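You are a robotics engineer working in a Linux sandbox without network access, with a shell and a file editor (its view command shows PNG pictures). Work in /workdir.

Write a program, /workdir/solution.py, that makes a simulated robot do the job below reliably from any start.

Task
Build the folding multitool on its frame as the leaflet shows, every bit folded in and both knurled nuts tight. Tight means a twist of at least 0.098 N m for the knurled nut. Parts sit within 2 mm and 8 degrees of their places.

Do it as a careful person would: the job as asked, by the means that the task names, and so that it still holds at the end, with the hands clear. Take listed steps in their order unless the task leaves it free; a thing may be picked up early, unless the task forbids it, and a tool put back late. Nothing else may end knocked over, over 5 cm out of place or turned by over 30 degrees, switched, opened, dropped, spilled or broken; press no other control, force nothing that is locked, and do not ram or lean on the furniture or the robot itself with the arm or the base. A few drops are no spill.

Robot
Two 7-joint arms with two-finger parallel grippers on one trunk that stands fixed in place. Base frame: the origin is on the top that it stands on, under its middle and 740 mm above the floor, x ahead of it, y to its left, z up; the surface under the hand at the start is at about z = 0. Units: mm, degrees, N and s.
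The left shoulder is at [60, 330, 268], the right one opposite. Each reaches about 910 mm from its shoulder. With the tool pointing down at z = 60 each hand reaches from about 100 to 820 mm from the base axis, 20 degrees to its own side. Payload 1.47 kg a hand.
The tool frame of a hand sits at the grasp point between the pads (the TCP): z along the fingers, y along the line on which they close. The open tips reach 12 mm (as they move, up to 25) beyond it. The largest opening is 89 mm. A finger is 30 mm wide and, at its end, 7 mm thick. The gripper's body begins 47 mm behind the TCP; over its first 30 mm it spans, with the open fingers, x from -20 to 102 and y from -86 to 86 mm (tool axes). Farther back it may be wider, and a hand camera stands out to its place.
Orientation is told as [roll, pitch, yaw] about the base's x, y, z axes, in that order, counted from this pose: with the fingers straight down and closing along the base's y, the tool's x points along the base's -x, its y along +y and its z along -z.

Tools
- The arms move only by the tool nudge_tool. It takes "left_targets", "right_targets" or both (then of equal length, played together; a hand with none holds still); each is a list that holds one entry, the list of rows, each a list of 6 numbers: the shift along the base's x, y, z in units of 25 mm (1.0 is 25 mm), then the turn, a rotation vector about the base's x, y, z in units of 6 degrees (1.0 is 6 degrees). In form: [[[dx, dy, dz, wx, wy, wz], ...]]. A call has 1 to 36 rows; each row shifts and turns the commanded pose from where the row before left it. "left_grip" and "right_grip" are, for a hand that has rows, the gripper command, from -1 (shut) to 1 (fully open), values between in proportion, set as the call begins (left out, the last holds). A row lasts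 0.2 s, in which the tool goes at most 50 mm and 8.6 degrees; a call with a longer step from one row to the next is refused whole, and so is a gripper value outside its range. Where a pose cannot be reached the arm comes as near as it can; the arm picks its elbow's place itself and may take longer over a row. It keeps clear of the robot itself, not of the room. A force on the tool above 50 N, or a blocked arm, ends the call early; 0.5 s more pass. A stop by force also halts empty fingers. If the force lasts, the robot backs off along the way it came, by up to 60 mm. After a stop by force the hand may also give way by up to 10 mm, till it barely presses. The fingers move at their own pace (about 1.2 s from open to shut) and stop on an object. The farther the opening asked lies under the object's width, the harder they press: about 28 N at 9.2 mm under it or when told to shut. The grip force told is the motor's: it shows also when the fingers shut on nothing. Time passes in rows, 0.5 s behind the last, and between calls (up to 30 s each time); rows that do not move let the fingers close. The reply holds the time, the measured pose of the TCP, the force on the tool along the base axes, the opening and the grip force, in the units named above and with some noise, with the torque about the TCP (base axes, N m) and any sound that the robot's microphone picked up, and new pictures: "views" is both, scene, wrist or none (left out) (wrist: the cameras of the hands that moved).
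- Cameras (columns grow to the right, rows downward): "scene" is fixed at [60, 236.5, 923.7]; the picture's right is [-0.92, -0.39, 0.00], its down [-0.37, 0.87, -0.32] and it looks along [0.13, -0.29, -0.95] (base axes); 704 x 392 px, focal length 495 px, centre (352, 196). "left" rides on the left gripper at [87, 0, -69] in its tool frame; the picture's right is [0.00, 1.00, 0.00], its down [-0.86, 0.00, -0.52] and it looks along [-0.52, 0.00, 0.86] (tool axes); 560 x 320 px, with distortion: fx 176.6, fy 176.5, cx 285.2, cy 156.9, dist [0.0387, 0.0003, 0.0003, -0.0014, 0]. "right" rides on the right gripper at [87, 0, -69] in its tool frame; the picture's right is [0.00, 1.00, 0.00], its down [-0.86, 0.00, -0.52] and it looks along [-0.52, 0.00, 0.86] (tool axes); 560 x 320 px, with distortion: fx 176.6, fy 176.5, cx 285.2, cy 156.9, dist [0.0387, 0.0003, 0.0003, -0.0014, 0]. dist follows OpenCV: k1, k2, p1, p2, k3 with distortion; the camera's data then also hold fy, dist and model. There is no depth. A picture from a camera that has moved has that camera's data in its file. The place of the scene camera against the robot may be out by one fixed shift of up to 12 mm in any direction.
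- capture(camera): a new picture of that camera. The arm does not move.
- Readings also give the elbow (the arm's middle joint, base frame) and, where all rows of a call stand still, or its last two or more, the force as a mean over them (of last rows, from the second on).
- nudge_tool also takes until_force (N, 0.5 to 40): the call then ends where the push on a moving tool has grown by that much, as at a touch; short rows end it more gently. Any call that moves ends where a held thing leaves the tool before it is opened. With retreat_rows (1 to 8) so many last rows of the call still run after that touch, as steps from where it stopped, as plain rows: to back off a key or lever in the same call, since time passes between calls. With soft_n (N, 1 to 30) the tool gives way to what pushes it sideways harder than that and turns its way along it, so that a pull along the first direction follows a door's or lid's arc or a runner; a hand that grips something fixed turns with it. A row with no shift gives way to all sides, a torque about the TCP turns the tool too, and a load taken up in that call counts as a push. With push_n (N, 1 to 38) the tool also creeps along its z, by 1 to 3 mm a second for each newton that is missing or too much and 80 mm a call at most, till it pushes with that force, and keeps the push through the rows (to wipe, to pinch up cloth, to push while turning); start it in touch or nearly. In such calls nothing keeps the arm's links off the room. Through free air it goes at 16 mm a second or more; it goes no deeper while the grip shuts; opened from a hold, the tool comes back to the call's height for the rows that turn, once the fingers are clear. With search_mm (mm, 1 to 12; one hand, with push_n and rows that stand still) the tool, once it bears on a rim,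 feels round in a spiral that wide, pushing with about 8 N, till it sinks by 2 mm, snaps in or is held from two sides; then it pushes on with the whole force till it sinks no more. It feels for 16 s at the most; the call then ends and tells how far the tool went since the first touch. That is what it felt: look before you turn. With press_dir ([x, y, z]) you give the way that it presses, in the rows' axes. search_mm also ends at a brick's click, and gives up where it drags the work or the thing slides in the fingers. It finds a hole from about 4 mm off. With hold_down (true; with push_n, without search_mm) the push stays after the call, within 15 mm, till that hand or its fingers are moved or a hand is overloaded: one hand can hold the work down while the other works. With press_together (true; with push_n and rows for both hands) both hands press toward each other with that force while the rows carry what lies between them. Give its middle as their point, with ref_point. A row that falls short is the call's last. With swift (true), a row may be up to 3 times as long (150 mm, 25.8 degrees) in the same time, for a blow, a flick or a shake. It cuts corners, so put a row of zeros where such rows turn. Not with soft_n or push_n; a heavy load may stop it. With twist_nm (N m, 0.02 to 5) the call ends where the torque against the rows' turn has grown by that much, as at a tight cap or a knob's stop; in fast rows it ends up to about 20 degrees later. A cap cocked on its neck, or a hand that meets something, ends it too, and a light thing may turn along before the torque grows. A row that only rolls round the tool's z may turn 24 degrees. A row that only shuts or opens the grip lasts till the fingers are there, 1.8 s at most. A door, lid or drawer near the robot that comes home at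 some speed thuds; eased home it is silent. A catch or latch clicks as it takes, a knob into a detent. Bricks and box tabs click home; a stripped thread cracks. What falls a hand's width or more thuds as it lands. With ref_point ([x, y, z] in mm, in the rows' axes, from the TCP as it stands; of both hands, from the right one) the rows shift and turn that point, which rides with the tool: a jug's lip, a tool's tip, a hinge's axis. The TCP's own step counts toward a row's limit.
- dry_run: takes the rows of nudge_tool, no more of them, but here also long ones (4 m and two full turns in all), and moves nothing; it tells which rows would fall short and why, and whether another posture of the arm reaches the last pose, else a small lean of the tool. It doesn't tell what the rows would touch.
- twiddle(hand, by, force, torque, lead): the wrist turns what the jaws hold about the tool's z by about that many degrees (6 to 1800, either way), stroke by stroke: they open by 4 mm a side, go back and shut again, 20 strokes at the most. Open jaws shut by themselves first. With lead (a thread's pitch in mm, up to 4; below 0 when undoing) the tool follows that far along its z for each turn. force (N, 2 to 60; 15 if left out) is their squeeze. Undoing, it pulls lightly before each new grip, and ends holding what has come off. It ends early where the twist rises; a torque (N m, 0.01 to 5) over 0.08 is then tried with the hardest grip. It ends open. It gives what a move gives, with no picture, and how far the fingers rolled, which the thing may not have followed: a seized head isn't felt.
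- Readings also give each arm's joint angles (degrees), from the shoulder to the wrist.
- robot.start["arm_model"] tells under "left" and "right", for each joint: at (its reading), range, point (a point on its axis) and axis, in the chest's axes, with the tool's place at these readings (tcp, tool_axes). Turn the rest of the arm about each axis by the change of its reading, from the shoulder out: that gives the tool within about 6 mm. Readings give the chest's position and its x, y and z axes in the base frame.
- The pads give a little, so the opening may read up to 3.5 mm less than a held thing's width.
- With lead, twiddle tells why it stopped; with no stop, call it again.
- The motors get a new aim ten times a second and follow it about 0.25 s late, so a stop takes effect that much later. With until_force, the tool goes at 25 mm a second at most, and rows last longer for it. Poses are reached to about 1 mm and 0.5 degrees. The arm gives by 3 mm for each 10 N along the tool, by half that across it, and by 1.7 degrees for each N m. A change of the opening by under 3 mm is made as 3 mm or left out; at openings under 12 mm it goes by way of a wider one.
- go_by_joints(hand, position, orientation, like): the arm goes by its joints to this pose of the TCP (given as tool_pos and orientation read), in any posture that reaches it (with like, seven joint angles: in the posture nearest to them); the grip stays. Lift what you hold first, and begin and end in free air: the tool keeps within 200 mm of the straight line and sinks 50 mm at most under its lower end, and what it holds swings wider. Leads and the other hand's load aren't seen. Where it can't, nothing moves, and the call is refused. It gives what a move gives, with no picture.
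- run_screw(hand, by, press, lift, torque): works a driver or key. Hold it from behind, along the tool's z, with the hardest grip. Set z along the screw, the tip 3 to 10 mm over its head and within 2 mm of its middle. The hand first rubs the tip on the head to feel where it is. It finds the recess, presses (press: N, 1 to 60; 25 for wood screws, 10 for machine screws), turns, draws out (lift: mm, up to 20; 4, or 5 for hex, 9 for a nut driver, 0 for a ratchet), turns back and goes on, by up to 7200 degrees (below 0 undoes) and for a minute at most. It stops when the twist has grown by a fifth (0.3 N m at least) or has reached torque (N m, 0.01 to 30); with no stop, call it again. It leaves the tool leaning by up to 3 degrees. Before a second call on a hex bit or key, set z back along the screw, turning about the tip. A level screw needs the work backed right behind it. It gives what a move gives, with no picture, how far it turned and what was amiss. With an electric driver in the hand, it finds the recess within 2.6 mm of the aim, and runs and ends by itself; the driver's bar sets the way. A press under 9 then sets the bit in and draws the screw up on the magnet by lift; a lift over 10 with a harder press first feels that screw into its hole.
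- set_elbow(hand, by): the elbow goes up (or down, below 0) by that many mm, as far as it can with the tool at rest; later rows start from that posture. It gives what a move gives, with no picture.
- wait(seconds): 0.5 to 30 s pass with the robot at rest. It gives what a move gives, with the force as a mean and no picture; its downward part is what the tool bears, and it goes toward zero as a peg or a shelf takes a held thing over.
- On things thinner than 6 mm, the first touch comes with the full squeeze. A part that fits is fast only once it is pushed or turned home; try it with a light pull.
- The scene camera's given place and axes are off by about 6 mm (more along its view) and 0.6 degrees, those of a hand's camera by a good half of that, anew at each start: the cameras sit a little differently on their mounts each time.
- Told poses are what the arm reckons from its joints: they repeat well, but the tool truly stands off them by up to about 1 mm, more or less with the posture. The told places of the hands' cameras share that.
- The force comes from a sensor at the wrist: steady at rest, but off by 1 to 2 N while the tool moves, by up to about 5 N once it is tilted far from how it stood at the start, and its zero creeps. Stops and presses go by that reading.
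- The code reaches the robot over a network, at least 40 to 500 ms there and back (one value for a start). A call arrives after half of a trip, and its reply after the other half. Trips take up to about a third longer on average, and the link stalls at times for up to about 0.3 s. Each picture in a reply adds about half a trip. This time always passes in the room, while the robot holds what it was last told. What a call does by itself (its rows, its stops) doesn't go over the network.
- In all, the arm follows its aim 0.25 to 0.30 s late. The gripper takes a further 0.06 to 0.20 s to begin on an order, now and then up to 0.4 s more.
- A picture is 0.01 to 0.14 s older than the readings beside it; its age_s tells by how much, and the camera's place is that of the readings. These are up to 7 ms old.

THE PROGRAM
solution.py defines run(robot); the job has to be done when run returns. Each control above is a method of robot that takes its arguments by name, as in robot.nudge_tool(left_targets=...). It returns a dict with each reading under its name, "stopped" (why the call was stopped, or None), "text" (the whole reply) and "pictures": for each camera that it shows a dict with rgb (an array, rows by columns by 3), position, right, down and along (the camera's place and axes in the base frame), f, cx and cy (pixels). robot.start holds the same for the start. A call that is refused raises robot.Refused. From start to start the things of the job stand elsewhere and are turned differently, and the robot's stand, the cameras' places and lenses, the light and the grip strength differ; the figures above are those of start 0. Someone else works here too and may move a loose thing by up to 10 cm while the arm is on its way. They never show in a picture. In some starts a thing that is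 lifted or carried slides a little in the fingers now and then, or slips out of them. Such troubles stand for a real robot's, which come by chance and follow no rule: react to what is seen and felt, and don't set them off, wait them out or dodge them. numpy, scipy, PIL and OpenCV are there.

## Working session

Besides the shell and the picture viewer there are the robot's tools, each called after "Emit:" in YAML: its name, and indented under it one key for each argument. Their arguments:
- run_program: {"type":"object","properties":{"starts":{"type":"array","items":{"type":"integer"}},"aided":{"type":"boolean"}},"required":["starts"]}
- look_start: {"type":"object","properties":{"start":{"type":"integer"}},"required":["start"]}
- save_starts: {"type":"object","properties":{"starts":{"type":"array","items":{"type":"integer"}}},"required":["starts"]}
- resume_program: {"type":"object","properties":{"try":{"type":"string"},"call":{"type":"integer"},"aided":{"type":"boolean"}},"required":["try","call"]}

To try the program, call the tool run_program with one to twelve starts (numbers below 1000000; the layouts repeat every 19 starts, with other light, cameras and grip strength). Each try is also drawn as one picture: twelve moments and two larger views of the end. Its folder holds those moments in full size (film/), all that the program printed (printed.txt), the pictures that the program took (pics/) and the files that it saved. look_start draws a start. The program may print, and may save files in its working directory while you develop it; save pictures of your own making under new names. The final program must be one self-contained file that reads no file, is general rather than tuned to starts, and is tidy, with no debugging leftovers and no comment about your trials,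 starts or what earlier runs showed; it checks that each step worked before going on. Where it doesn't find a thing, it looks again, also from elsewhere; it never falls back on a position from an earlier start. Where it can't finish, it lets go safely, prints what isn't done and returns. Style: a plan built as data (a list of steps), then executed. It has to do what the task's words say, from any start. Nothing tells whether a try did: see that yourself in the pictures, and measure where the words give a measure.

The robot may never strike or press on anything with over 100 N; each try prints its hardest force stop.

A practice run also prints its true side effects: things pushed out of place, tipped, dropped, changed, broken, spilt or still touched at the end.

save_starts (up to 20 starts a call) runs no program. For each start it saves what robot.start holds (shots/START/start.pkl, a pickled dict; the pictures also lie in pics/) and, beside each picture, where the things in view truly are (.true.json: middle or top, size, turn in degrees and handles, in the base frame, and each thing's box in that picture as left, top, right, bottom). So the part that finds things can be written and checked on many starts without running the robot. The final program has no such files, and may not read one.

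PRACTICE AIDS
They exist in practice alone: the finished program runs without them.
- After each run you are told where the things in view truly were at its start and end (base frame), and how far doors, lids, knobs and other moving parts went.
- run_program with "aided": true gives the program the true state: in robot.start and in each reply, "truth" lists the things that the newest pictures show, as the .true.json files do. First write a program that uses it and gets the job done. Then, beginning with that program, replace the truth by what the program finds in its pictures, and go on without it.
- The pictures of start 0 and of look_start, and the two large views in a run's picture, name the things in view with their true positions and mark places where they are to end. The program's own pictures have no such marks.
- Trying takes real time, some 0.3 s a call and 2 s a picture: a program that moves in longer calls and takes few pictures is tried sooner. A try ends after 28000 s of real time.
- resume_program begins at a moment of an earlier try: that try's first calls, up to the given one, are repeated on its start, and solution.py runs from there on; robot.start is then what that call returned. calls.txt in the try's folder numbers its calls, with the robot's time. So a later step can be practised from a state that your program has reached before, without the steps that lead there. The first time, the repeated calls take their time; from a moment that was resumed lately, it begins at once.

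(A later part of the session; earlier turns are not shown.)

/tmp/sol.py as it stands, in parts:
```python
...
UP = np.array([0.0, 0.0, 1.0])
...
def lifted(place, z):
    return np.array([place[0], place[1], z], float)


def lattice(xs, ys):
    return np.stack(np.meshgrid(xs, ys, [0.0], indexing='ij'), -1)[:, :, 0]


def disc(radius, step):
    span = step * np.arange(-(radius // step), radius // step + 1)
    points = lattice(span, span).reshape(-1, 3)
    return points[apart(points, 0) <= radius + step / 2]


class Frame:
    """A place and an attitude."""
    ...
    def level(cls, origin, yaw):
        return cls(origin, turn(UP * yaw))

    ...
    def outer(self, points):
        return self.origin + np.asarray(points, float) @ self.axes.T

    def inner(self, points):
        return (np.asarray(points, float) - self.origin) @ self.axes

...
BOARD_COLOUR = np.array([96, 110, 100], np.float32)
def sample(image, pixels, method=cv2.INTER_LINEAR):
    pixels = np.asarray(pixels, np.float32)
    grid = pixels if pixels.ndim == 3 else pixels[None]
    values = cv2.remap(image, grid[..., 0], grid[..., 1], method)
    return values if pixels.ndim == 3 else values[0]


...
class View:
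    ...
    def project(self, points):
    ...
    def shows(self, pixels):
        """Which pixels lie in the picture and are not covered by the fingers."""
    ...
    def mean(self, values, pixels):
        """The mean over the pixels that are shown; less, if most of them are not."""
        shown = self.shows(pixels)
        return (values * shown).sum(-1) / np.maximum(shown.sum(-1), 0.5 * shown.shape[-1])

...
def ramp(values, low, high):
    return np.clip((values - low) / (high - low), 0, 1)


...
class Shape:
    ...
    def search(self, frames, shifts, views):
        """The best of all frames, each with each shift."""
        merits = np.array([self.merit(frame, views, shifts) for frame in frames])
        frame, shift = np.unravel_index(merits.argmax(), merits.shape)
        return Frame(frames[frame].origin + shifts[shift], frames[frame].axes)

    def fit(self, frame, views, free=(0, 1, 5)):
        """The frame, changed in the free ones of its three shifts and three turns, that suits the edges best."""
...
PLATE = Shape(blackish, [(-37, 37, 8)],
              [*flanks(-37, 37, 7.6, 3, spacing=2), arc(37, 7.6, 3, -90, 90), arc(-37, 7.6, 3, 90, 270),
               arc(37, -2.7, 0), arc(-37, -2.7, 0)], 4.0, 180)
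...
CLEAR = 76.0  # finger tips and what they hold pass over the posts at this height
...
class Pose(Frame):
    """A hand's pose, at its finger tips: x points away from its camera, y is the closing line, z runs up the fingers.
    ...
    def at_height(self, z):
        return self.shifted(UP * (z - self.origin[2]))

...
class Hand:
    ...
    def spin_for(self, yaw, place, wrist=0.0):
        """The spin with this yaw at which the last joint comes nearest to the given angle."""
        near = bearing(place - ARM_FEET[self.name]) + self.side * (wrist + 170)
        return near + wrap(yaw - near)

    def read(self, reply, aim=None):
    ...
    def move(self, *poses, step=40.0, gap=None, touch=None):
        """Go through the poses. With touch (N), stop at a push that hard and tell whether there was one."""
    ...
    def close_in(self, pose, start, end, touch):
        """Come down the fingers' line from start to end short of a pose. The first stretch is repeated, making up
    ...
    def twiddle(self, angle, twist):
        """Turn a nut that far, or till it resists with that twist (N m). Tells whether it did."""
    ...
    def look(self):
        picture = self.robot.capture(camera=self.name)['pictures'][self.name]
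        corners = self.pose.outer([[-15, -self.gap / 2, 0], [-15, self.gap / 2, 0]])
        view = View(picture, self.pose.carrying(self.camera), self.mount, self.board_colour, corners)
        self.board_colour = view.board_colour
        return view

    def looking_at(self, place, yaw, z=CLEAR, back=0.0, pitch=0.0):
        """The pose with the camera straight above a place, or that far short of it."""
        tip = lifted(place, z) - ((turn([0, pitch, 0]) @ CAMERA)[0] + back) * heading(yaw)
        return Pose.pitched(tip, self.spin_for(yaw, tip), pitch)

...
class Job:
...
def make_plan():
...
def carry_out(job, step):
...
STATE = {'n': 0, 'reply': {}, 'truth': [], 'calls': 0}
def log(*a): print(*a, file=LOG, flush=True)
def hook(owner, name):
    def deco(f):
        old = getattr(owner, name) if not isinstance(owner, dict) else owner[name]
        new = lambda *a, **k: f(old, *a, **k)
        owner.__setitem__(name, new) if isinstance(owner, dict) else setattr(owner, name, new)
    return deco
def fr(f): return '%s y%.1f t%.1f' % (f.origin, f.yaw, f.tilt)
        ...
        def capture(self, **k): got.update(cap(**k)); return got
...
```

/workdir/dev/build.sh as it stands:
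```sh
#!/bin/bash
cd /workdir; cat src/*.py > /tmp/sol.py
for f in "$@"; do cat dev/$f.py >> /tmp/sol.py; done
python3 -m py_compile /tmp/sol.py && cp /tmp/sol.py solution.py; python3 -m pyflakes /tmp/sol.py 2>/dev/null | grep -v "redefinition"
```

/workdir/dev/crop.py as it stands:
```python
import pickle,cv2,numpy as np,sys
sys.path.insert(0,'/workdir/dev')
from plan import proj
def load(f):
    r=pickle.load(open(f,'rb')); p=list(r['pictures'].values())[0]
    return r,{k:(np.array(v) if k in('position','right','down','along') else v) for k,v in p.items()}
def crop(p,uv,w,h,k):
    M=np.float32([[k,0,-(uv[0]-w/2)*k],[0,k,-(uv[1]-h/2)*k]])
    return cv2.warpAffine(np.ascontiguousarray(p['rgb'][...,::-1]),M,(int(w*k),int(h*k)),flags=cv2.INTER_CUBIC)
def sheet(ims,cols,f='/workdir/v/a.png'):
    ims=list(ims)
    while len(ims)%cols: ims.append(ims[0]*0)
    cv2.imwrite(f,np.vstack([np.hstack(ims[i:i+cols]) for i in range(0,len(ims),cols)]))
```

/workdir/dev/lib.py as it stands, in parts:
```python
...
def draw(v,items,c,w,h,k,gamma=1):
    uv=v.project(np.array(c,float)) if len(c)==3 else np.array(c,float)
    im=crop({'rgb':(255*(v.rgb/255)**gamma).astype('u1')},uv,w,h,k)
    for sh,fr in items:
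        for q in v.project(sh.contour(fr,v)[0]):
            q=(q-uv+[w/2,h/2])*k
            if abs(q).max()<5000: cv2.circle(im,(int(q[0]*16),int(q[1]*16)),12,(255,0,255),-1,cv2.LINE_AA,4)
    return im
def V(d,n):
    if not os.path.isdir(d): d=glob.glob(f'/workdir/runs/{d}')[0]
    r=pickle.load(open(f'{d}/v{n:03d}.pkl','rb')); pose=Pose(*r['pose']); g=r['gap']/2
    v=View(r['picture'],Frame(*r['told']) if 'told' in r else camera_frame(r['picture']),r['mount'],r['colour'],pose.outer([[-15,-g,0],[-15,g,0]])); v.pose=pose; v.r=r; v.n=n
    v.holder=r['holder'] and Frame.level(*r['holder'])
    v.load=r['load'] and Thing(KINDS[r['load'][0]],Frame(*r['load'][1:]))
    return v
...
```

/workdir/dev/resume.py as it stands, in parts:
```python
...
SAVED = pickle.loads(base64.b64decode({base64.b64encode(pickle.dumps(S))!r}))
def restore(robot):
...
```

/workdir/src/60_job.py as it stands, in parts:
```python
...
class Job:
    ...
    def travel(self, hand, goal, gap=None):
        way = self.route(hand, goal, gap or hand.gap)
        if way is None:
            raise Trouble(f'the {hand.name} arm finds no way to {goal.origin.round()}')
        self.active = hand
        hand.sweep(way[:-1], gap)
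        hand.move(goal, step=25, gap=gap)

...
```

```bash
cd /workdir && cat > dev/t_yaw2.py <<'EOF'
import sys,glob,pickle,re
for d in sorted(glob.glob('/workdir/runs/'+sys.argv[1])):
    ph=None; P={}; search=0
    for l in open(d+'/log.txt'):
        if l.startswith('== thread plate') and ph is None: ph='pre'
        if l.startswith('SEARCH') and ph=='pre': search+=1
        if l.startswith('== start_nut 1'): ph='plate'
        if l.startswith('== start_nut -1'): ph='nutL'
        if l.startswith('  view') and ph:
            n=int(l.split()[1]); T=pickle.load(open(f'{d}/v{n:03d}.pkl','rb'))['truth']
            y={t['name'][0]:round((t['yaw']+180)%180-90) for t in T if 'bit' in t['name']}
            P.setdefault(ph,{}).update(y)
    if 'plate' in P: print(d[14:].ljust(12),'S' if search else ' ',' | '.join(' '.join('%3s'%P.get(p,{}).get(k,'.') for k in 'bgrpo') for p in ('pre','plate','nutL')))
EOF
python3 dev/t_yaw2.py '0[23]*'; cat dev/resume.py; grep -n "twiddle" runs/034_start38/calls.txt | head -20 | cut -c1-200; sed -n 672,682p runs/034_start38/calls.txt | cut -c1-250
```

```text
026_start0       1   1   1   1   1 |   1   0   1   0   2 |   1   0   1   0   1
026_start1       0  -1   0  -1   1 |   0  -2   0  -2   0 |   1   0   1   0   1
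026_start14      0   0   0   0   0 |   0   0   0   0   1 |   0   0   0   0   0
026_start5       1   0   0   0   0 |   1   0   0   0   0 |   1  -1   1  -1   1
032_start23      1   0   1   0   1 |   1   0   1   0   1 |   2   0   2   0   2
032_start25      0   0   0   0   0 |   0  -1   0   0   0 |   0   0   0   0   0
032_start26      1   1   1   0   1 |   1   1   1   0   1 |   1   1   1  -2   1
032_start27     -1   0   0   0  -1 |   0   1   0   1   0 |   0   0   0  -3   0
032_start28      0   0   0   0   0 |   0   1   0   1   0 |   0   1   0   1   0
032_start29  S  -2   1  -1   1  -1 |  -2   1  -1   1  -1 |  -2   1   0   1   0
032_start30      0   0   0  -1   0 |   0  -1   0  -1   0 |   1  -4   2  -4   2
032_start31      0   0   0   0   0 |   0   0   0   0   0 |   0   0   0   0   0
032_start32  S   0  -1  -1  -1  -1 |  -1  -1  -1  -1  -1 |   1   0   0   0   0
032_start34  S   0   0   0   0   0 |   0   0   0   0   0 |   1   0   1   0   1
032_start35      1   1   1   1   1 |   1   1   1   1   1 |   0   1   0   1   0
032_start36      1   1   1   1   1 |   1   1   1   1   1 |   1   1   0   1   1
034_start38      0   0   0   0   0 |   0   0   0   0   0 |  -1   3  -1   6 -16
034_start39      0   0   0   0   0 |   0   0   0   0   0 |   1   1   1   1   1
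034_start40      1   1   1   1   1 |   1   1   1   1   1 |   0   0   0   0   0
034_start41  S   0   0   0   0   0 |   1   0   1   0   1 |   0   0   0   0   0
034_start42  S   1   1   1   1   1 |   1   1   1   1   2 |   0   1   0   1   0
034_start43      0   0   0   0   0 |   0   0   0   0   0 |   1   0   1   0   1
034_start47  S   0   0   0   0   1 |  -1   0  -1   0 -26 |   .   .   .   .   .
034_start52  S   0   0   0   0   0 |   0   0   0   0   0 |   1   0   0   0   0
034_start53  S   1   0   1   0   1 |   0  -1   0  -1   0 |   1  -1   1  -1   1
034_start55      0   1   1   1   1 |   0   1   1   1   1 |   0  -1   0  -3   2
034_start56      1   1   1   1  -1 |   1   1   1   1  -1 |   1   2   1   2  -1
034_start87     -1  -1  -1  -1   1 |   0   0   0   0   1 |   0  -1  -1  -1   1
import sys,pickle,base64,subprocess
run,index=sys.argv[1],int(sys.argv[2]); f=f'/workdir/runs/{run}/state{index:02d}.pkl'
S=pickle.load(open(f,'rb'))
calls=[l.split() for l in open(f'/workdir/runs/{run}/calls.txt') if l[0].isdigit()]
n=min(calls,key=lambda c:abs(float(c[1])-S['t'])+0.01*(c[3] in('dry_run','capture')))
open('/workdir/dev/resumed.py','w').write(f"""
import base64
SAVED = pickle.loads(base64.b64decode({base64.b64encode(pickle.dumps(S))!r}))
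def restore(robot):
    job = Job.__new__(Job); job.robot, job.bench, job.hands = robot, Bench(), []; STATE['job'] = job; b = job.bench
    for name, mount, colour, cam, aim, gap in SAVED['hands']:
        h = Hand.__new__(Hand); h.robot, h.name, h.side, h.mount, h.board_colour, h.load = robot, name, 1 if name == 'left' else -1, mount, colour, None
        h.camera, h.aim, h.pose, h.gap, h.readings, h.on_aim = Frame(*cam), Pose(*aim), Pose(*aim), gap, 1, True; job.hands.append(h)
    job.active = next((h for h in job.hands if h.name == SAVED['active']), None)
    b.holder, b.stack_top, b.pegs = Frame(*SAVED['holder']), SAVED['top'], SAVED['pegs']
    b.missing = {{KINDS[k]: n for k, n in SAVED['missing'].items()}}
    b.loose = [Thing(KINDS[k], Frame(o, a), s, KINDS[k].shapes[i]) for k, o, a, s, i in SAVED['loose']]
    job.nuts = {{s: (next(h for h in job.hands if h.name == n), p) for s, (n, p) in SAVED.get('nuts', {{}}).items()}}
    STATE['index'] = SAVED['index'] - 1
    return job
def run(robot):
    job = restore(robot)
    try:
        for step in make_plan()[SAVED['index']:]:
            if not carry_out(job, step): print('FAILED', step.words); break
    except Exception: log(traceback.format_exc()); print(traceback.format_exc()[-500:])
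""")
subprocess.run(['/workdir/dev/build.sh','debug','resumed',*sys.argv[3:]]); print('call',n)
680:680 886.2 s twiddle
694:694 942.9 s twiddle
696:696 982.5 s twiddle
698:698 1029.4 s twiddle
700:700 1039.5 s twiddle
702:702 1052.6 s twiddle
753:753 1142.7 s twiddle
767:767 1194.0 s twiddle
769:769 1233.5 s twiddle
771:771 1279.8 s twiddle
773:773 1295.0 s twiddle
775:775 1307.9 s twiddle
672 839.2 s capture
673 839.4 s dry_run
674 839.5 s dry_run
675 841.3 s nudge_tool
676 842.4 s nudge_tool
677 843.8 s nudge_tool
678 845.2 s nudge_tool
679 847.3 s nudge_tool
680 886.2 s twiddle
681 887.2 s nudge_tool
682 888.4 s nudge_tool
```

```bash
cd /workdir && cat > dev/exp10.py <<'EOF'

def bits_truth(T): return ' '.join('%s%d/%s' % (t['name'][0], round((t['yaw'] + 180) % 180 - 90), t['tilt']) for t in T if 'bit' in t['name']) + ' ' + str([(t['centre'], t['yaw'], t['tilt']) for t in T if 'frame' in t['name'] or 'plate' in t['name']])
@hook(Hand, 'read')
def _(old, h, reply, aim=None):
    st = old(h, reply, aim)
    if reply.get('truth'): log('      TRUTH', bits_truth(reply['truth']))
    return st
@hook(Hand, 'twiddle')
def _(old, h, a, t):
    r = old(h, a, t)
    if STATE.get('cap', True): log('      CAP', bits_truth(h.robot.capture(camera='scene').get('truth', [])))
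    return r
def run(robot):
    job = restore(robot)
    try:
        for step in make_plan()[SAVED['index']:][:2]:
            if not carry_out(job, step): print('FAILED', step.words); break
    except Exception: log(traceback.format_exc()); print(traceback.format_exc()[-500:])
EOF
python3 dev/resume.py 034_start38 19 exp10
```

```text
call ['641', '799.7', 's', 'nudge_tool']
```

Emit:
resume_program:
  try: "034_start38"
  call: 641
  aided: true

```text
start 38: the program ran to its end; ended at 800 s after 0 calls; force stops 0; side effects: none; picture: runs/035_start38/film.png
truly, at the start (base frame, mm): blue hex bit middle [305.0, 214.0, 24.0], turned -90.0 degrees; brass spacer middle [195.0, -115.0, 24.0], turned -90.0 degrees; green star bit middle [250.0, 113.0, 24.0], turned -90.0 degrees; brass spacer middle [195.0, -160.0, 24.0], turned -90.0 degrees; red hex bit middle [195.0, 213.0, 24.0], turned -90.0 degrees; brass spacer middle [195.0, -205.0, 24.0], turned -90.0 degrees; purple cross bit middle [360.0, 114.0, 24.0], turned -90.0 degrees; brass spacer middle [243.0, -115.0, 24.0], turned -90.0 degrees; orange hex bit middle [250.0, 213.0, 24.0], turned -90.0 degrees; brass spacer middle [243.0, -160.0, 24.0], turned -90.0 degrees; black side plate middle [355.0, -165.0, 23.0], turned -90.0 degrees; knurled nut middle [119.0, 100.0, 5.0], turned -78.0 degrees; knurled nut middle [406.0, -182.0, 14.0], turned -155.0 degrees; multitool leaflet middle [551.0, -18.0, 133.0], turned -92.0 degrees; multitool frame middle [260.0, -5.0, 45.0], turned -90.0 degrees; multitool job board middle [285.0, -5.0, 14.0], turned -90.0 degrees
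truly, at the end (base frame, mm): blue hex bit middle [260.0, 6.0, 32.0], turned -90.0 degrees; green star bit middle [260.0, -15.0, 36.0], turned 90.0 degrees; red hex bit middle [260.0, 6.0, 42.0], turned -90.0 degrees; purple cross bit middle [260.0, -15.0, 46.0], turned 90.0 degrees; brass spacer middle [260.0, -42.0, 32.0], turned -91.0 degrees; orange hex bit middle [260.0, 6.0, 52.0], turned -90.0 degrees; brass spacer middle [260.0, -42.0, 42.0], turned -79.0 degrees; black side plate middle [260.0, -4.0, 57.0], turned -90.0 degrees; knurled nut middle [119.0, 100.0, 5.0], turned -78.0 degrees; knurled nut middle [406.0, -182.0, 14.0], turned -155.0 degrees; multitool frame middle [260.0, -4.0, 45.0], turned -90.0 degrees; multitool job board middle [285.0, -5.0, 14.0], turned -90.0 degrees; multitool leaflet middle [551.0, -18.0, 133.0], turned -92.0 degrees

  File "solution.py", line 1451, in attempt
    action(job, *arguments)
    ~~~~~~^^^^^^^^^^^^^^^^^
  File "solution.py", line 1367, in start_nut
    hand = self.pick(kind)
  File "solution.py", line 1169, in pick
    self.get_ready()
    ~~~~~~~~~~~~~~^^
  File "solution.py", line 980, in get_ready
    self.unwind(hand)
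    ~~~~~~~~~~~^^^^^^
  File "solution.py", line 971, in unwind
    if abs(hand.joints[2]) > 90:
           ^^^^^^^^^^^
AttributeError: 'Hand' object has no attribute 'joints'
```

```bash
cd /workdir && sed -i 's/gap, 1, True; job.hands.append(h)/gap, 1, True; h.joints = [0] * 7; h.force = np.zeros(3); job.hands.append(h)/; s/    job.active = next((h for h in job.hands if h.name == SAVED/    job.planned, job.failed, job.bad_places = None, [], []\n&/' dev/resume.py && python3 dev/resume.py 034_start38 19 exp10
```

```text
call ['641', '799.7', 's', 'nudge_tool']
```

Emit:
resume_program:
  try: "034_start38"
  call: 641
  aided: true

```text
start 38: the program ran to its end; ended at 1073 s after 80 calls; force stops 0; side effects: none; picture: runs/036_start38/film.png
truly, at the start (base frame, mm): blue hex bit middle [305.0, 214.0, 24.0], turned -90.0 degrees; brass spacer middle [195.0, -115.0, 24.0], turned -90.0 degrees; green star bit middle [250.0, 113.0, 24.0], turned -90.0 degrees; brass spacer middle [195.0, -160.0, 24.0], turned -90.0 degrees; red hex bit middle [195.0, 213.0, 24.0], turned -90.0 degrees; brass spacer middle [195.0, -205.0, 24.0], turned -90.0 degrees; purple cross bit middle [360.0, 114.0, 24.0], turned -90.0 degrees; brass spacer middle [243.0, -115.0, 24.0], turned -90.0 degrees; orange hex bit middle [250.0, 213.0, 24.0], turned -90.0 degrees; brass spacer middle [243.0, -160.0, 24.0], turned -90.0 degrees; black side plate middle [355.0, -165.0, 23.0], turned -90.0 degrees; knurled nut middle [119.0, 100.0, 5.0], turned -78.0 degrees; knurled nut middle [406.0, -182.0, 14.0], turned -155.0 degrees; multitool leaflet middle [551.0, -18.0, 133.0], turned -92.0 degrees; multitool frame middle [260.0, -5.0, 45.0], turned -90.0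 degrees; multitool job board middle [285.0, -5.0, 14.0], turned -90.0 degrees
truly, at the end (base frame, mm): blue hex bit middle [260.0, 6.0, 32.0], turned -89.0 degrees; green star bit middle [260.0, -15.0, 37.0], turned 90.0 degrees; red hex bit middle [260.0, 6.0, 42.0], turned -90.0 degrees; black side plate middle [260.0, -4.0, 57.0], turned -89.0 degrees; knurled nut middle [260.0, 32.0, 64.0], turned -80.0 degrees; knurled nut middle [406.0, -182.0, 14.0], turned -155.0 degrees; multitool frame middle [260.0, -5.0, 45.0], turned -89.0 degrees; multitool job board middle [285.0, -5.0, 14.0], turned -90.0 degrees; multitool leaflet middle [551.0, -18.0, 133.0], turned -92.0 degrees
```

```bash
cd /workdir && grep -E "TRUTH|CAP|rolled|twist|^==" runs/036_start38/log.txt | sed 's/ F .* J \[[^]]*\]//' | uniq | cut -c1-170 | head -60
```

```text
== start_nut 1
      TRUTH b0/0 g0/0 r0/1 o0/1 [([260.0, -4.0, 57.0], -90.0, 0), ([260.0, -4.0, 45.0], -90.0, 0)]
      TRUTH b0/0 g0/0 r0/1 p0/1 o0/1 [([260.0, -4.0, 57.0], -90.0, 0), ([260.0, -4.0, 45.0], -90.0, 0)]
      TRUTH b0/0 g0/0 r0/1 o0/1 [([260.0, -4.0, 57.0], -90.0, 0), ([260.0, -4.0, 45.0], -90.0, 0)]
    l t887 [260.1  32.9  63.1] 89.5 [ 0.5 -0. ]  fingers rolled: 540.0
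      TRUTH b0/0 g0/0 r0/1 o0/1 [([260.0, -4.0, 57.0], -90.0, 0), ([260.0, -4.0, 45.0], -90.0, 0)]
      CAP b0/0 g0/0 r0/1 o0/1 [([260.0, -4.0, 57.0], -90.0, 0), ([260.0, -4.0, 45.0], -90.0, 0)]
      TRUTH b0/0 g0/0 r0/1 o0/1 [([260.0, -4.0, 57.0], -90.0, 0), ([260.0, -4.0, 45.0], -90.0, 0)]
== tighten 1
      TRUTH b0/0 g0/0 r0/1 o0/1 [([260.0, -4.0, 57.0], -90.0, 0), ([260.0, -4.0, 45.0], -90.0, 0)]
    l t938 [260.5  32.3  59.1] 90.0 [-0.2 -0.7]  fingers rolled: 540.0
      TRUTH b0/0 g-1/0 r0/0 o0/1 [([260.0, -4.0, 57.0], -90.0, 0), ([260.0, -4.0, 45.0], -90.0, 0)]
      CAP b0/0 g-1/0 r0/0 o0/1 [([260.0, -4.0, 57.0], -90.0, 0), ([260.0, -4.0, 45.0], -90.0, 0)]
      TRUTH b0/0 g-1/0 r0/0 o0/1 [([260.0, -4.0, 57.0], -90.0, 0), ([260.0, -4.0, 45.0], -90.0, 0)]
    l t978 [260.4  32.   59.8] 89.8 [-0.  -0.3]  fingers rolled: 540.0
      TRUTH b0/0 g0/0 r0/1 o0/1 [([260.0, -4.0, 57.0], -90.0, 0), ([260.0, -4.0, 45.0], -90.0, 0)]
      CAP b0/0 g0/0 r0/1 o0/1 [([260.0, -4.0, 57.0], -90.0, 0), ([260.0, -4.0, 45.0], -90.0, 0)]
      TRUTH b0/0 g0/0 r0/1 o0/1 [([260.0, -4.0, 57.0], -90.0, 0), ([260.0, -4.0, 45.0], -90.0, 0)]
    l t1026 [260.2  32.4  60.4] 96.6 [ 0.5 -0. ] the twist at the wrist rose to the torque asked for fingers rolled: 501.0
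      TRUTH b1/0 g0/0 r0/0 o0/0 [([260.0, -4.0, 57.0], -89.0, 0), ([260.0, -5.0, 45.0], -89.0, 0)]
      CAP b1/0 g0/0 r0/0 o0/0 [([260.0, -4.0, 57.0], -89.0, 0), ([260.0, -5.0, 45.0], -89.0, 0)]
      TRUTH b1/0 g0/0 r0/0 o0/0 [([260.0, -4.0, 57.0], -89.0, 0), ([260.0, -5.0, 45.0], -89.0, 0)]
    l t1039 [260.7  32.9  59.9] 78.6 [-0.2  0. ] the twist at the wrist rose to the torque asked for fingers rolled: 11.0
      TRUTH b0/0 g0/0 r0/0 o0/0 [([260.0, -4.0, 57.0], -90.0, 0), ([260.0, -5.0, 45.0], -90.0, 0)]
      CAP b0/0 g0/0 r0/0 o0/0 [([260.0, -4.0, 57.0], -90.0, 0), ([260.0, -5.0, 45.0], -90.0, 0)]
      TRUTH b0/0 g0/0 r0/0 o0/0 [([260.0, -4.0, 57.0], -90.0, 0), ([260.0, -5.0, 45.0], -90.0, 0)]
    l t1053 [259.9  32.4  60.5] 73.1 [-0.3  0.2] the twist at the wrist rose to the torque asked for fingers rolled: 1.0
      TRUTH b1/0 g0/0 r0/0 o0/0 [([260.0, -4.0, 57.0], -89.0, 0), ([260.0, -5.0, 45.0], -89.0, 0)]
      CAP b1/0 g0/0 r0/0 o0/0 [([260.0, -4.0, 57.0], -89.0, 0), ([260.0, -5.0, 45.0], -89.0, 0)]
      TRUTH b1/0 g0/0 r0/0 o0/0 [([260.0, -4.0, 57.0], -89.0, 0), ([260.0, -5.0, 45.0], -89.0, 0)]
```

```bash
cd /workdir && cat > dev/t_out.py <<'EOF'
from lib import *
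ims=[]
for d,n in (('034_start38',68),('034_start38',71),('034_start38',69),('034_start47',65)):
    v=V(d,n); c=v.holder.outer([0,0,20]); print(v.camera.origin-c)
    ims.append(draw(v,[],c,150,170,3))
cv2.imwrite('/workdir/v/out.png',np.hstack(ims))
EOF
python3 dev/t_out.py; cat > dev/t_tw.py <<'EOF'
import sys,glob,re,numpy as np
np.set_printoptions(precision=1,suppress=True,linewidth=200)
for d in sorted(glob.glob('/workdir/runs/'+sys.argv[1])):
    prev=None; G=[]
    for l in open(d+'/log.txt'):
        if l.startswith('== start_nut'): G.append([])
        m=re.match(r'    [lr] t\d+ \[([^\]]*)\]',l)
        if m:
            p=np.array(m.group(1).split(),float)
            if 'rolled' in l: G[-1].append((prev[:2],p[:2]))
            prev=p
    for g in G:
        if len(g)>3:
            a,b=np.array(g).transpose(1,0,2); c=a.mean(0)
            print(d[14:],'end-cmd',(b[:4]-c).mean(0),'sd',b[:4].std(0),'cmd sd',a.std(0))
EOF
python3 dev/t_tw.py '034*'
```

```text
[ -2.77  36.22 119.76]
[ -3.8  -35.23 122.52]
[ 142.74 -176.98  122.11]
[-140.35 -110.82  121.34]
034_start38 end-cmd [ 1.1 -0.2] sd [0.2 0.4] cmd sd [0.4 0.2]
034_start38 end-cmd [-0.1 -0.2] sd [0.4 0.5] cmd sd [0.3 0.4]
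034_start39 end-cmd [ 0.1 -0.3] sd [0.2 0.5] cmd sd [0.3 0.4]
034_start39 end-cmd [-0.6  0.1] sd [0.2 0.4] cmd sd [0.2 0.2]
034_start40 end-cmd [0.1 0.1] sd [0.2 0.4] cmd sd [0.4 0.5]
034_start40 end-cmd [-0.5 -0.2] sd [0.2 0.3] cmd sd [0.3 0.6]
034_start41 end-cmd [0.2 0.4] sd [0.3 0.3] cmd sd [0.3 0.4]
034_start41 end-cmd [-0.  -0.3] sd [0.2 0.2] cmd sd [0.3 0.2]
034_start42 end-cmd [ 0.2 -1. ] sd [0.2 0.3] cmd sd [0.3 0.2]
034_start42 end-cmd [-0.8 -0. ] sd [0.5 0.3] cmd sd [0.3 0.2]
034_start43 end-cmd [ 0.2 -0.4] sd [0.5 0.3] cmd sd [0.4 0.1]
034_start43 end-cmd [-0.  -0.2] sd [0.3 0.4] cmd sd [0.3 0.4]
034_start52 end-cmd [-0. -0.] sd [0.6 0.5] cmd sd [0.4 0.3]
034_start52 end-cmd [-0.4 -0.8] sd [0.4 0.4] cmd sd [0.3 0.2]
034_start53 end-cmd [-0.4 -0.1] sd [0.1 0.4] cmd sd [0.3 0.2]
034_start53 end-cmd [0.3 0.4] sd [0.2 0.3] cmd sd [0.3 0.3]
034_start55 end-cmd [ 0.  -1.1] sd [0.3 0.3] cmd sd [0.3 0.3]
034_start55 end-cmd [-0.5 -1.1] sd [0.4 0.4] cmd sd [0.5 0.3]
034_start56 end-cmd [ 0.2 -0.4] sd [0.5 0.6] cmd sd [0.5 0.4]
034_start56 end-cmd [-0.3 -0.6] sd [0.3 0.3] cmd sd [0.4 0.3]
034_start87 end-cmd [-0.1 -0.2] sd [0.4 0.3] cmd sd [0.3 0.2]
034_start87 end-cmd [-0.3  0.2] sd [0.3 0.3] cmd sd [0.5 0.3]
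```

View /workdir/v/out.png

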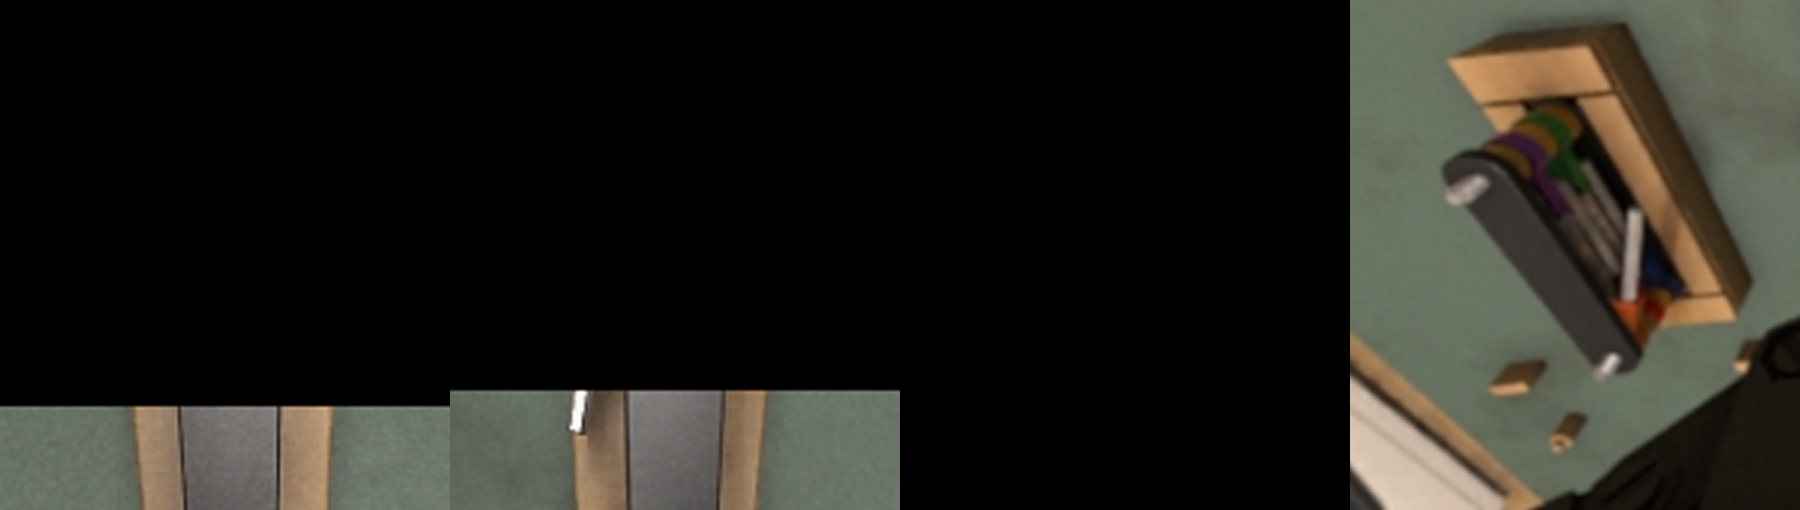

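```bash
cd /workdir && cat > dev/exp11.py <<'EOF'

def bits_truth(T): return ' '.join('%s%d/%s' % (t['name'][0], round((t['yaw'] + 180) % 180 - 90), t['tilt']) for t in T if 'bit' in t['name']) + ' ' + str([(t['name'][-5:], t['centre'], t['yaw'], t['tilt']) for t in T if 'frame' in t['name'] or 'plate' in t['name'] or ('nut' in t['name'] and t['centre'][2] > 40)])
@hook(Hand, 'read')
def _(old, h, reply, aim=None):
    st = old(h, reply, aim)
    if reply.get('truth'): log('      TRUTH', bits_truth(reply['truth']))
    return st
def looks(job, hand):
    for side in (-1, 1):
        job.travel(hand, hand.looking_at(job.bench.holder.outer([0, 6 * side, 0]), job.bench.holder.yaw + 90 - 90 * hand.side, back=30), 30)
        hand.look()
def run(robot):
    job = restore(robot)
    try:
        looks(job, job.active)
        for step in make_plan()[SAVED['index']:][:2]:
            if not carry_out(job, step): print('FAILED', step.words); break
        hand, post = job.nuts[1]
        looks(job, hand)
        robot.capture(camera='scene')
        pose = Pose(lifted(post, 62), hand.spin_for(job.bench.holder.yaw + 90 - 90 * hand.side, post))
        job.travel(hand, pose.at_height(CLEAR), 26)
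        hand.close_in(pose, CLEAR - 62, 0, 5)
        for i in range(7):
            hand.move(Pose(lifted(hand.aim.origin, 60.5), hand.aim.spin), step=3)
            r = robot.twiddle(hand=hand.name, by=-450, force=15, torque=0.3, lead=-0.8)
            hand.read(r); log('TW', r.get('stopped'), [x for x in r['text'].split('\n') if not x.startswith(('left_', 'right_', 'chest', 't:'))])
            if hand.gap < 18: break
    except Exception: log(traceback.format_exc()); print(traceback.format_exc()[-500:])
EOF
python3 dev/resume.py 034_start38 19 exp11
```

```text
call ['641', '799.7', 's', 'nudge_tool']
```

Emit:
resume_program:
  try: "034_start38"
  call: 641
  aided: true

```text
start 38: the program ran to its end; ended at 1289 s after 106 calls; force stops 0; side effects: tool nut is still touched; picture: runs/037_start38/film.png
truly, at the start (base frame, mm): blue hex bit middle [305.0, 214.0, 24.0], turned -90.0 degrees; brass spacer middle [195.0, -115.0, 24.0], turned -90.0 degrees; green star bit middle [250.0, 113.0, 24.0], turned -90.0 degrees; brass spacer middle [195.0, -160.0, 24.0], turned -90.0 degrees; red hex bit middle [195.0, 213.0, 24.0], turned -90.0 degrees; brass spacer middle [195.0, -205.0, 24.0], turned -90.0 degrees; purple cross bit middle [360.0, 114.0, 24.0], turned -90.0 degrees; brass spacer middle [243.0, -115.0, 24.0], turned -90.0 degrees; orange hex bit middle [250.0, 213.0, 24.0], turned -90.0 degrees; brass spacer middle [243.0, -160.0, 24.0], turned -90.0 degrees; black side plate middle [355.0, -165.0, 23.0], turned -90.0 degrees; knurled nut middle [119.0, 100.0, 5.0], turned -78.0 degrees; knurled nut middle [406.0, -182.0, 14.0], turned -155.0 degrees; multitool leaflet middle [551.0, -18.0, 133.0], turned -92.0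 degrees; multitool frame middle [260.0, -5.0, 45.0], turned -90.0 degrees; multitool job board middle [285.0, -5.0, 14.0], turned -90.0 degrees
truly, at the end (base frame, mm): blue hex bit middle [260.0, 6.0, 32.0], turned -89.0 degrees; green star bit middle [260.0, -15.0, 36.0], turned 91.0 degrees; red hex bit middle [260.0, 6.0, 42.0], turned -89.0 degrees; black side plate middle [260.0, -4.0, 57.0], turned -89.0 degrees; knurled nut middle [259.0, 33.0, 74.0], turned -53.0 degrees; knurled nut middle [406.0, -182.0, 14.0], turned -155.0 degrees; multitool frame middle [260.0, -4.0, 45.0], turned -89.0 degrees; multitool job board middle [285.0, -5.0, 14.0], turned -90.0 degrees; multitool leaflet middle [551.0, -18.0, 133.0], turned -92.0 degrees
```

```bash
cd /workdir && awk '/^FELT/{f=1} f' runs/037_start38/log.txt | sed 's/ E \[.* J \[[^]]*\]//' | awk '!/TRUTH/||!s[$0]++' | cut -c1-330 | tail -42
```

```text
FELT 68.40019190857498
    l t1084 [262.9  40.9  75.9] 35.3 [ 0.2 -0.1] F [-0.1, 0.2, -0.3] M [0.01, -0.03, 0.01] g 29.9 0.1 
      TRUTH g1/0 [('plate', [260.0, -4.0, 57.0], -89.0, 0), ('d nut', [260.0, 32.0, 64.0], -81.0, 0), ('frame', [260.0, -5.0, 45.0], -89.0, 0)]
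    l t1086 [265.8  52.3  75.7] 90.2 [0.2 0.1] F [0.0, 0.1, -0.2] M [0.03, -0.02, 0.0] g 29.9 0.0 
    l t1087 [265.8  52.1  75.8] 90.1 [0.1 0.1] F [-0.2, 0.0, -0.1] M [0.03, -0.05, 0.0] g 29.9 0.1 
  view 6
    l t1088 [254.1  52.1  75.8] 90.1 [0.1 0.1] F [0.0, 0.3, -0.2] M [0.01, -0.01, 0.0] g 29.9 0.1 
    l t1089 [254.3  52.1  75.8] 90.1 [0.1 0.1] F [0.0, 0.0, 0.0] M [0.04, -0.02, 0.0] g 29.9 0.1 
  view 7
    l t1091 [260.   31.7  76. ] 90.2 [-0.2 -0.2] F [0.2, 0.1, 0.2] M [0.03, 0.01, -0.01] g 25.8 0.1 
      TRUTH b1/0 g1/0 r1/0 [('plate', [260.0, -4.0, 57.0], -89.0, 0), ('d nut', [260.0, 32.0, 64.0], -81.0, 0), ('frame', [260.0, -5.0, 45.0], -89.0, 0)]
    l t1092 [260.7  32.7  76.1] 90.2 [-0.2 -0.2] F [-0.1, 0.1, -0.1] M [0.02, -0.03, 0.0] g 25.8 0.1 
    l t1093 [260.6  32.7  72.3] 90.2 [-0.2 -0.2] F [0.0, 0.2, -0.1] M [0.02, -0.02, -0.01] g 25.8 0.0 
    l t1096 [260.3  32.9  60.9] 90.2 [-0.2 -0.2] F [-0.2, 0.5, -0.5] M [-0.03, -0.04, 0.01] g 25.8 0.0 
    l t1097 [260.6  33.3  60.3] 90.2 [0.2 0.2] F [0.0, 0.2, -0.1] M [0.02, -0.01, 0.0] g 25.8 0.2 
    l t1135 [260.9  32.9  61.7] 180.3 [ 0.3 -0.4] F [-0.3, 0.1, -0.4] M [0.04, -0.06, 0.01] g 23.1 0.1  fingers rolled: -450.0
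      TRUTH b1/0 g1/0 r1/1 [('plate', [260.0, -4.0, 57.0], -89.0, 0), ('d nut', [260.0, 33.0, 65.0], -16.0, 0), ('frame', [260.0, -4.0, 45.0], -89.0, 0)]
TW None ['fingers rolled: -450.0', 'strokes: 4']
    l t1136 [260.8  33.   60.6] 180.3 [0. 0.] F [0.0, 0.4, -0.2] M [-0.01, -0.02, 0.01] g 23.1 0.0 
    l t1173 [260.3  33.3  61.6] 270.6 [0.4 0.4] F [-0.2, 0.0, 0.0] M [0.04, -0.05, 0.0] g 24.5 0.1  fingers rolled: -450.0
      TRUTH b0/0 g0/0 r0/1 [('plate', [260.0, -4.0, 57.0], -90.0, 0), ('d nut', [260.0, 33.0, 66.0], 75.0, 0), ('frame', [260.0, -4.0, 45.0], -90.0, 0)]
TW None ['fingers rolled: -450.0', 'strokes: 4']
    l t1174 [260.3  33.   60.5] 270.6 [0. 0.] F [-0.1, 0.1, 0.0] M [0.03, -0.03, 0.0] g 24.5 0.0 
    l t1218 [261.2  32.5  62.4] 181.0 [ 0.1 -0.4] F [-0.2, 0.0, 0.0] M [0.04, -0.05, 0.0] g 24.5 0.1  fingers rolled: -450.0
      TRUTH b1/0 g1/0 r1/1 [('plate', [260.0, -4.0, 57.0], -90.0, 0), ('d nut', [260.0, 33.0, 67.0], 166.0, 0), ('frame', [260.0, -4.0, 45.0], -90.0, 0)]
TW None ['fingers rolled: -450.0', 'strokes: 4']
    l t1219 [261.1  32.5  59.9] 181.0 [-0.2 -0. ] F [-0.2, 0.4, -0.1] M [-0.02, -0.04, 0.0] g 24.5 0.1 
    l t1257 [259.6  31.5  60.4] 271.2 [ 0.2 -0.1] F [-0.2, 0.1, 0.1] M [0.02, -0.04, 0.0] g 24.1 0.1  fingers rolled: -450.0
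      TRUTH b1/0 g1/0 r1/1 [('plate', [260.0, -4.0, 57.0], -89.0, 0), ('d nut', [260.0, 33.0, 68.0], -103.0, 0), ('frame', [260.0, -4.0, 45.0], -89.0, 0)]
TW None ['fingers rolled: -450.0', 'strokes: 4']
    l t1258 [259.6  31.6  60.4] 271.2 [ 0.2 -0.1] F [0.0, -0.1, -0.2] M [0.05, -0.01, 0.0] g 24.1 0.0 
    l t1289 [258.9  33.3  65.4] 321.3 [-0.3 -0. ] F [-0.2, 0.0, -0.3] M [0.03, -0.02, -0.01] g 15.3 28.0 it has come off its thread and is still held fingers rolled: -410.0
      TRUTH b1/0 g1/0 r1/1 [('plate', [260.0, -4.0, 57.0], -89.0, 0), ('d nut', [259.0, 33.0, 74.0], -53.0, 0), ('frame', [260.0, -4.0, 45.0], -89.0, 0)]
TW it has come off its thread and is still held ['fingers rolled: -410.0', 'strokes: 3', 'stopped: it has come off its thread and is still held']
```

```bash
cd /workdir && cat > dev/t_strip.py <<'EOF'
from lib import *
def plan(v):
    pts=v.holder.outer(lattice(np.arange(-45,45.1,.25),np.arange(-22,22.1,.25))+UP*(51-29))
    return sample(v.rgb,v.project(pts))
ims=[]
for d,n in [('037_start38',1),('037_start38',2),('037_start38',6),('037_start38',7),('034_start38',71),('034_start38',68),('034_start52',72),('034_start53',70)]:
    try: v=V(d,n)
    except Exception: continue
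    ims.append(plan(v)[...,::-1].astype('u1'))
cv2.imwrite('/workdir/v/out.png',np.hstack(ims))
EOF
python3 dev/t_strip.py
```

```text
(no output)
```

View /workdir/v/out.png

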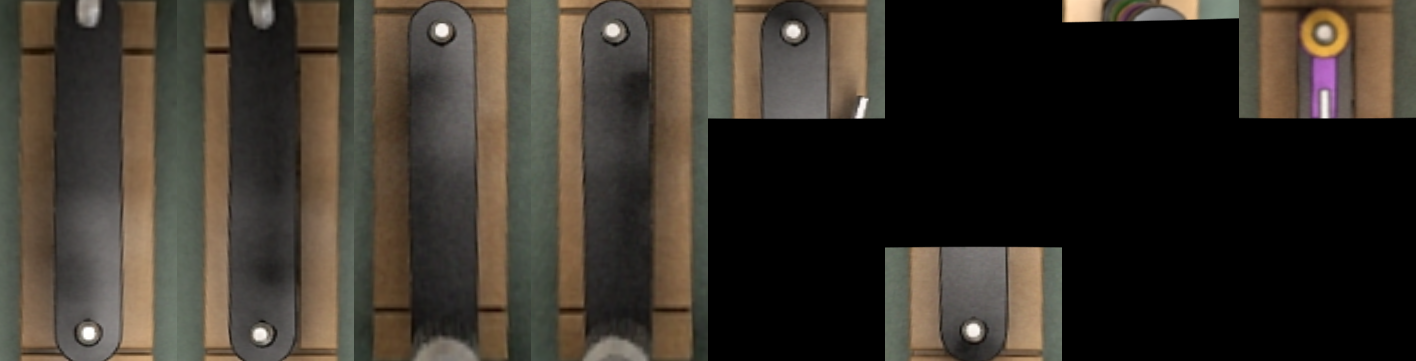

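```bash
cd /workdir && cat > dev/t_strip2.py <<'EOF'
from lib import *
from scipy.ndimage import median_filter
def protrusion(view, holder, side):
    grid = holder.outer(lattice(np.arange(-36, 36.1, 0.5), side * np.arange(5, 14.6, 0.25)) + 22 * UP)
    colours = np.log(sample(cv2.GaussianBlur(view.rgb,(0,0),0.5), view.project(grid)) + 6)
    chroma = colours - colours.mean(2, keepdims=True)
    wood = median_filter(chroma[:, -8:].mean(1), (81, 1), mode='mirror')[:, None]
    share = ramp(np.linalg.norm(chroma - wood, axis=2) / np.linalg.norm(wood, axis=2), 0.65, 0.3)
    width = median_filter(share.sum(1) * 0.25, 7, mode='mirror')
    return np.percentile(width, 60) - width.min(), width, share
def paint(v,T,ang,end,grey):
    # shank of the top bit, hidden where the plate covers it
    P=Frame.level(T['centre'],T['yaw']); K=4
    eye=P.outer([37*end,0,-5.5]); f=Frame.level(eye,P.yaw+(180 if end>0 else 0)+ang)
    def mask(pts):
        m=np.zeros((320*K,560*K),'u1'); cv2.fillPoly(m,[np.round((v.project(pts)+.5)*K-.5).astype('i4')],255); return cv2.resize(m,(560,320),interpolation=cv2.INTER_AREA)/255.
    def rect(x0,x1,h,z): xs=np.linspace(x0,x1,8); return np.array([[x,h,z] for x in xs]+[[x,-h,z] for x in xs[::-1]])
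    m=np.clip(mask(f.outer(rect(22,60,2,0)))-mask(P.outer(rect(-45,45,8,1))),0,1); m=cv2.GaussianBlur(m,(0,0),.6)[...,None]
    old=v.rgb; v.rgb=(old*(1-m)+m*grey*v.board_colour/BOARD_COLOUR).astype('f4'); return old
if __name__=='__main__':
  R=[]
  for d in sorted(glob.glob('/workdir/runs/'+sys.argv[1])):
    on=d[14:17]=='037'
    for l in open(d+'/log.txt'):
        on=on or l.startswith('== start_nut')
        if on and l.startswith('  view'):
            n=int(l.split()[1]); v=V(d,n); c=v.holder.inner(v.camera.origin)
            if abs(c[1])>8 or abs(c[0])>45 or not v.shows(v.project(v.holder.outer([[-36,0,22],[36,0,22]]))).all(): continue
            T=[t for t in v.r['truth'] if 'plate' in t['name']]
            if not T: continue
            T=dict(T[0]); fr=PLATE.fit(PLATE.search([Frame.level(v.holder.origin+29*UP,v.holder.yaw)],disc(2,.5),[v]),[v]); T['centre']=fr.origin-UP; T['yaw']=fr.yaw
            p=[protrusion(v,v.holder,s)[0] for s in (-1,1)]; q=[]
            for ang in (6,7,8,10,16,40):
                old=paint(v,T,ang,1,120); q.append(max(protrusion(v,v.holder,s)[0] for s in (-1,1))); v.rgb=old
            print(d[14:],n,c.round(),np.round(p,2),np.round(q,1))
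EOF
python3 dev/t_strip2.py '0[23]*'
```

```text
026_start1 82 [ 36.   2. 140.] [0.96 0.61] [1.  0.8 1.8 3.5 3.6 2.6]
026_start1 87 [-36.   2. 141.] [1.08 0.44] [1.1 1.4 2.3 4.2 4.2 1.5]
032_start23 77 [ 33.   0. 138.] [0.38 0.95] [1.  1.2 2.3 4.1 4.4 1.5]
032_start25 67 [ 32.  -1. 144.] [0.59 0.44] [0.6 1.  1.7 3.6 4.3 2.2]
032_start25 76 [-38.   1. 140.] [0.48 0.45] [0.5 1.1 2.6 4.6 5.  0.8]
032_start26 86 [ 31.   0. 138.] [0.5  0.75] [0.8 1.2 2.4 4.  4.1 1.2]
032_start27 69 [ 36.   2. 146.] [0.48 0.76] [0.8 0.9 2.2 4.  3.9 0.8]
032_start29 69 [ 41.   5. 144.] [0.41 0.48] [0.5 0.6 2.  3.9 3.6 2.2]
032_start30 67 [ 42.   2. 149.] [0.47 0.17] [0.5 0.4 1.7 3.5 3.1 0.5]
032_start31 70 [ 37.  -4. 137.] [0.64 0.43] [0.6 1.5 2.4 4.3 4.  2. ]
032_start31 75 [-29.   1. 133.] [0.34 0.59] [0.6 0.6 1.9 3.9 4.  0.6]
032_start32 67 [ 37.  -1. 142.] [0.74 0.94] [0.9 0.9 1.7 3.4 3.8 1.4]
032_start32 70 [-40.  -1. 141.] [0.56 0.81] [0.8 1.3 2.6 4.5 4.1 1.4]
032_start35 112 [-37.   5. 138.] [0.85 0.39] [0.9 1.2 2.7 4.6 4.5 1.2]
032_start36 67 [ 36.  -1. 140.] [0.87 0.64] [0.9 1.7 2.9 4.6 3.8 0.9]
034_start39 83 [ 35.   1. 143.] [0.62 0.22] [0.6 0.6 1.9 3.6 3.3 1.7]
034_start40 67 [ 35.   1. 135.] [0.88 0.77] [0.9 1.2 2.5 4.3 3.8 1. ]
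034_start42 75 [ 38.   1. 143.] [0.78 1.02] [1.  1.6 2.8 4.5 4.2 2.5]
034_start52 70 [ 35.   1. 141.] [1.1  0.58] [1.1 0.9 1.7 3.3 3.9 2.6]
034_start53 73 [ 39.   0. 140.] [0.42 0.28] [0.4 0.4 1.6 3.6 3.  0.5]
034_start53 76 [-38.  -1. 145.] [0.72 0.27] [0.7 1.2 2.4 4.4 3.6 0.7]
034_start55 67 [ 38.   0. 147.] [0.4  0.67] [0.7 1.6 3.  4.6 4.  1.7]
034_start56 66 [ 37.   3. 138.] [0.29 1.35] [1.4 1.4 1.6 3.6 3.6 1.4]
034_start56 67 [ 35.  -1. 137.] [0.4  0.68] [0.7 1.1 2.2 4.2 4.6 2. ]
034_start87 69 [ 38.  -1. 146.] [0.26 0.4 ] [0.4 1.3 2.5 4.3 4.  1.7]
037_start38 1 [ 31.  -2. 142.] [0.93 0.56] [0.9 0.9 1.9 3.6 4.1 1.9]
037_start38 6 [-30.  -3. 139.] [0.63 0.21] [0.6 1.  1.9 3.7 4.6 1.5]
```

```bash
cd /workdir && cat > dev/t_strip3.py <<'EOF'
from t_strip2 import *
ims=[]
for d,n,s in [('026_start1',87,-1),('034_start56',66,1),('034_start52',70,-1),('034_start42',75,1),('032_start23',77,1),('037_start38',1,-1)]:
    v=V(d,n); p,w,sh=protrusion(v,v.holder,s)
    g=v.holder.outer(lattice(np.arange(-36, 36.1, 0.5), s * np.arange(5, 14.6, 0.25)) + 22 * UP)
    a=sample(v.rgb,v.project(g))[...,::-1]; b=np.dstack([sh*255]*3)
    ims.append(cv2.resize(np.hstack([a,b]).astype('u1'),None,fx=3,fy=4,interpolation=0)); print(w[::6].round(1))
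cv2.imwrite('/workdir/v/out.png',np.hstack(ims))
EOF
python3 dev/t_strip3.py
```

```text
[6.1 6.2 6.6 6.4 6.4 6.3 6.3 6.4 6.6 6.4 6.5 6.9 7.2 7.1 7.2 7.2 7.3 7.5 7.5 7.5 7.3 7.4 7.4 7.5 7.7]
[7.5 7.3 7.4 7.4 7.2 7.3 7.1 7.1 7.  6.8 6.9 7.  6.9 6.7 6.5 6.  5.6 6.1 6.4 6.6 6.6 6.7 6.6 6.6 6.7]
[7.9 7.8 7.8 7.9 7.7 7.6 7.5 7.3 7.4 7.4 7.3 7.1 7.1 6.9 6.9 6.7 6.7 6.5 6.4 6.3 6.4 6.4 6.4 6.3 6.2]
[6.6 6.4 6.3 6.4 6.4 6.3 6.2 6.2 6.  5.9 6.  6.  5.9 5.7 5.6 5.3 5.1 5.  5.1 5.1 5.1 5.1 5.1 5.  5. ]
[6.7 6.5 6.4 6.5 6.4 6.4 6.3 6.5 6.3 5.9 6.1 6.2 6.2 5.9 6.  5.8 5.4 5.3 5.6 5.8 5.9 5.9 5.7 5.7 5.7]
[6.9 5.5 6.8 6.7 6.7 6.6 6.4 6.5 6.4 6.5 6.4 6.5 6.3 6.5 6.5 6.4 6.4 6.4 6.3 6.1 6.1 6.1 6.1 6.1 6.2]
```

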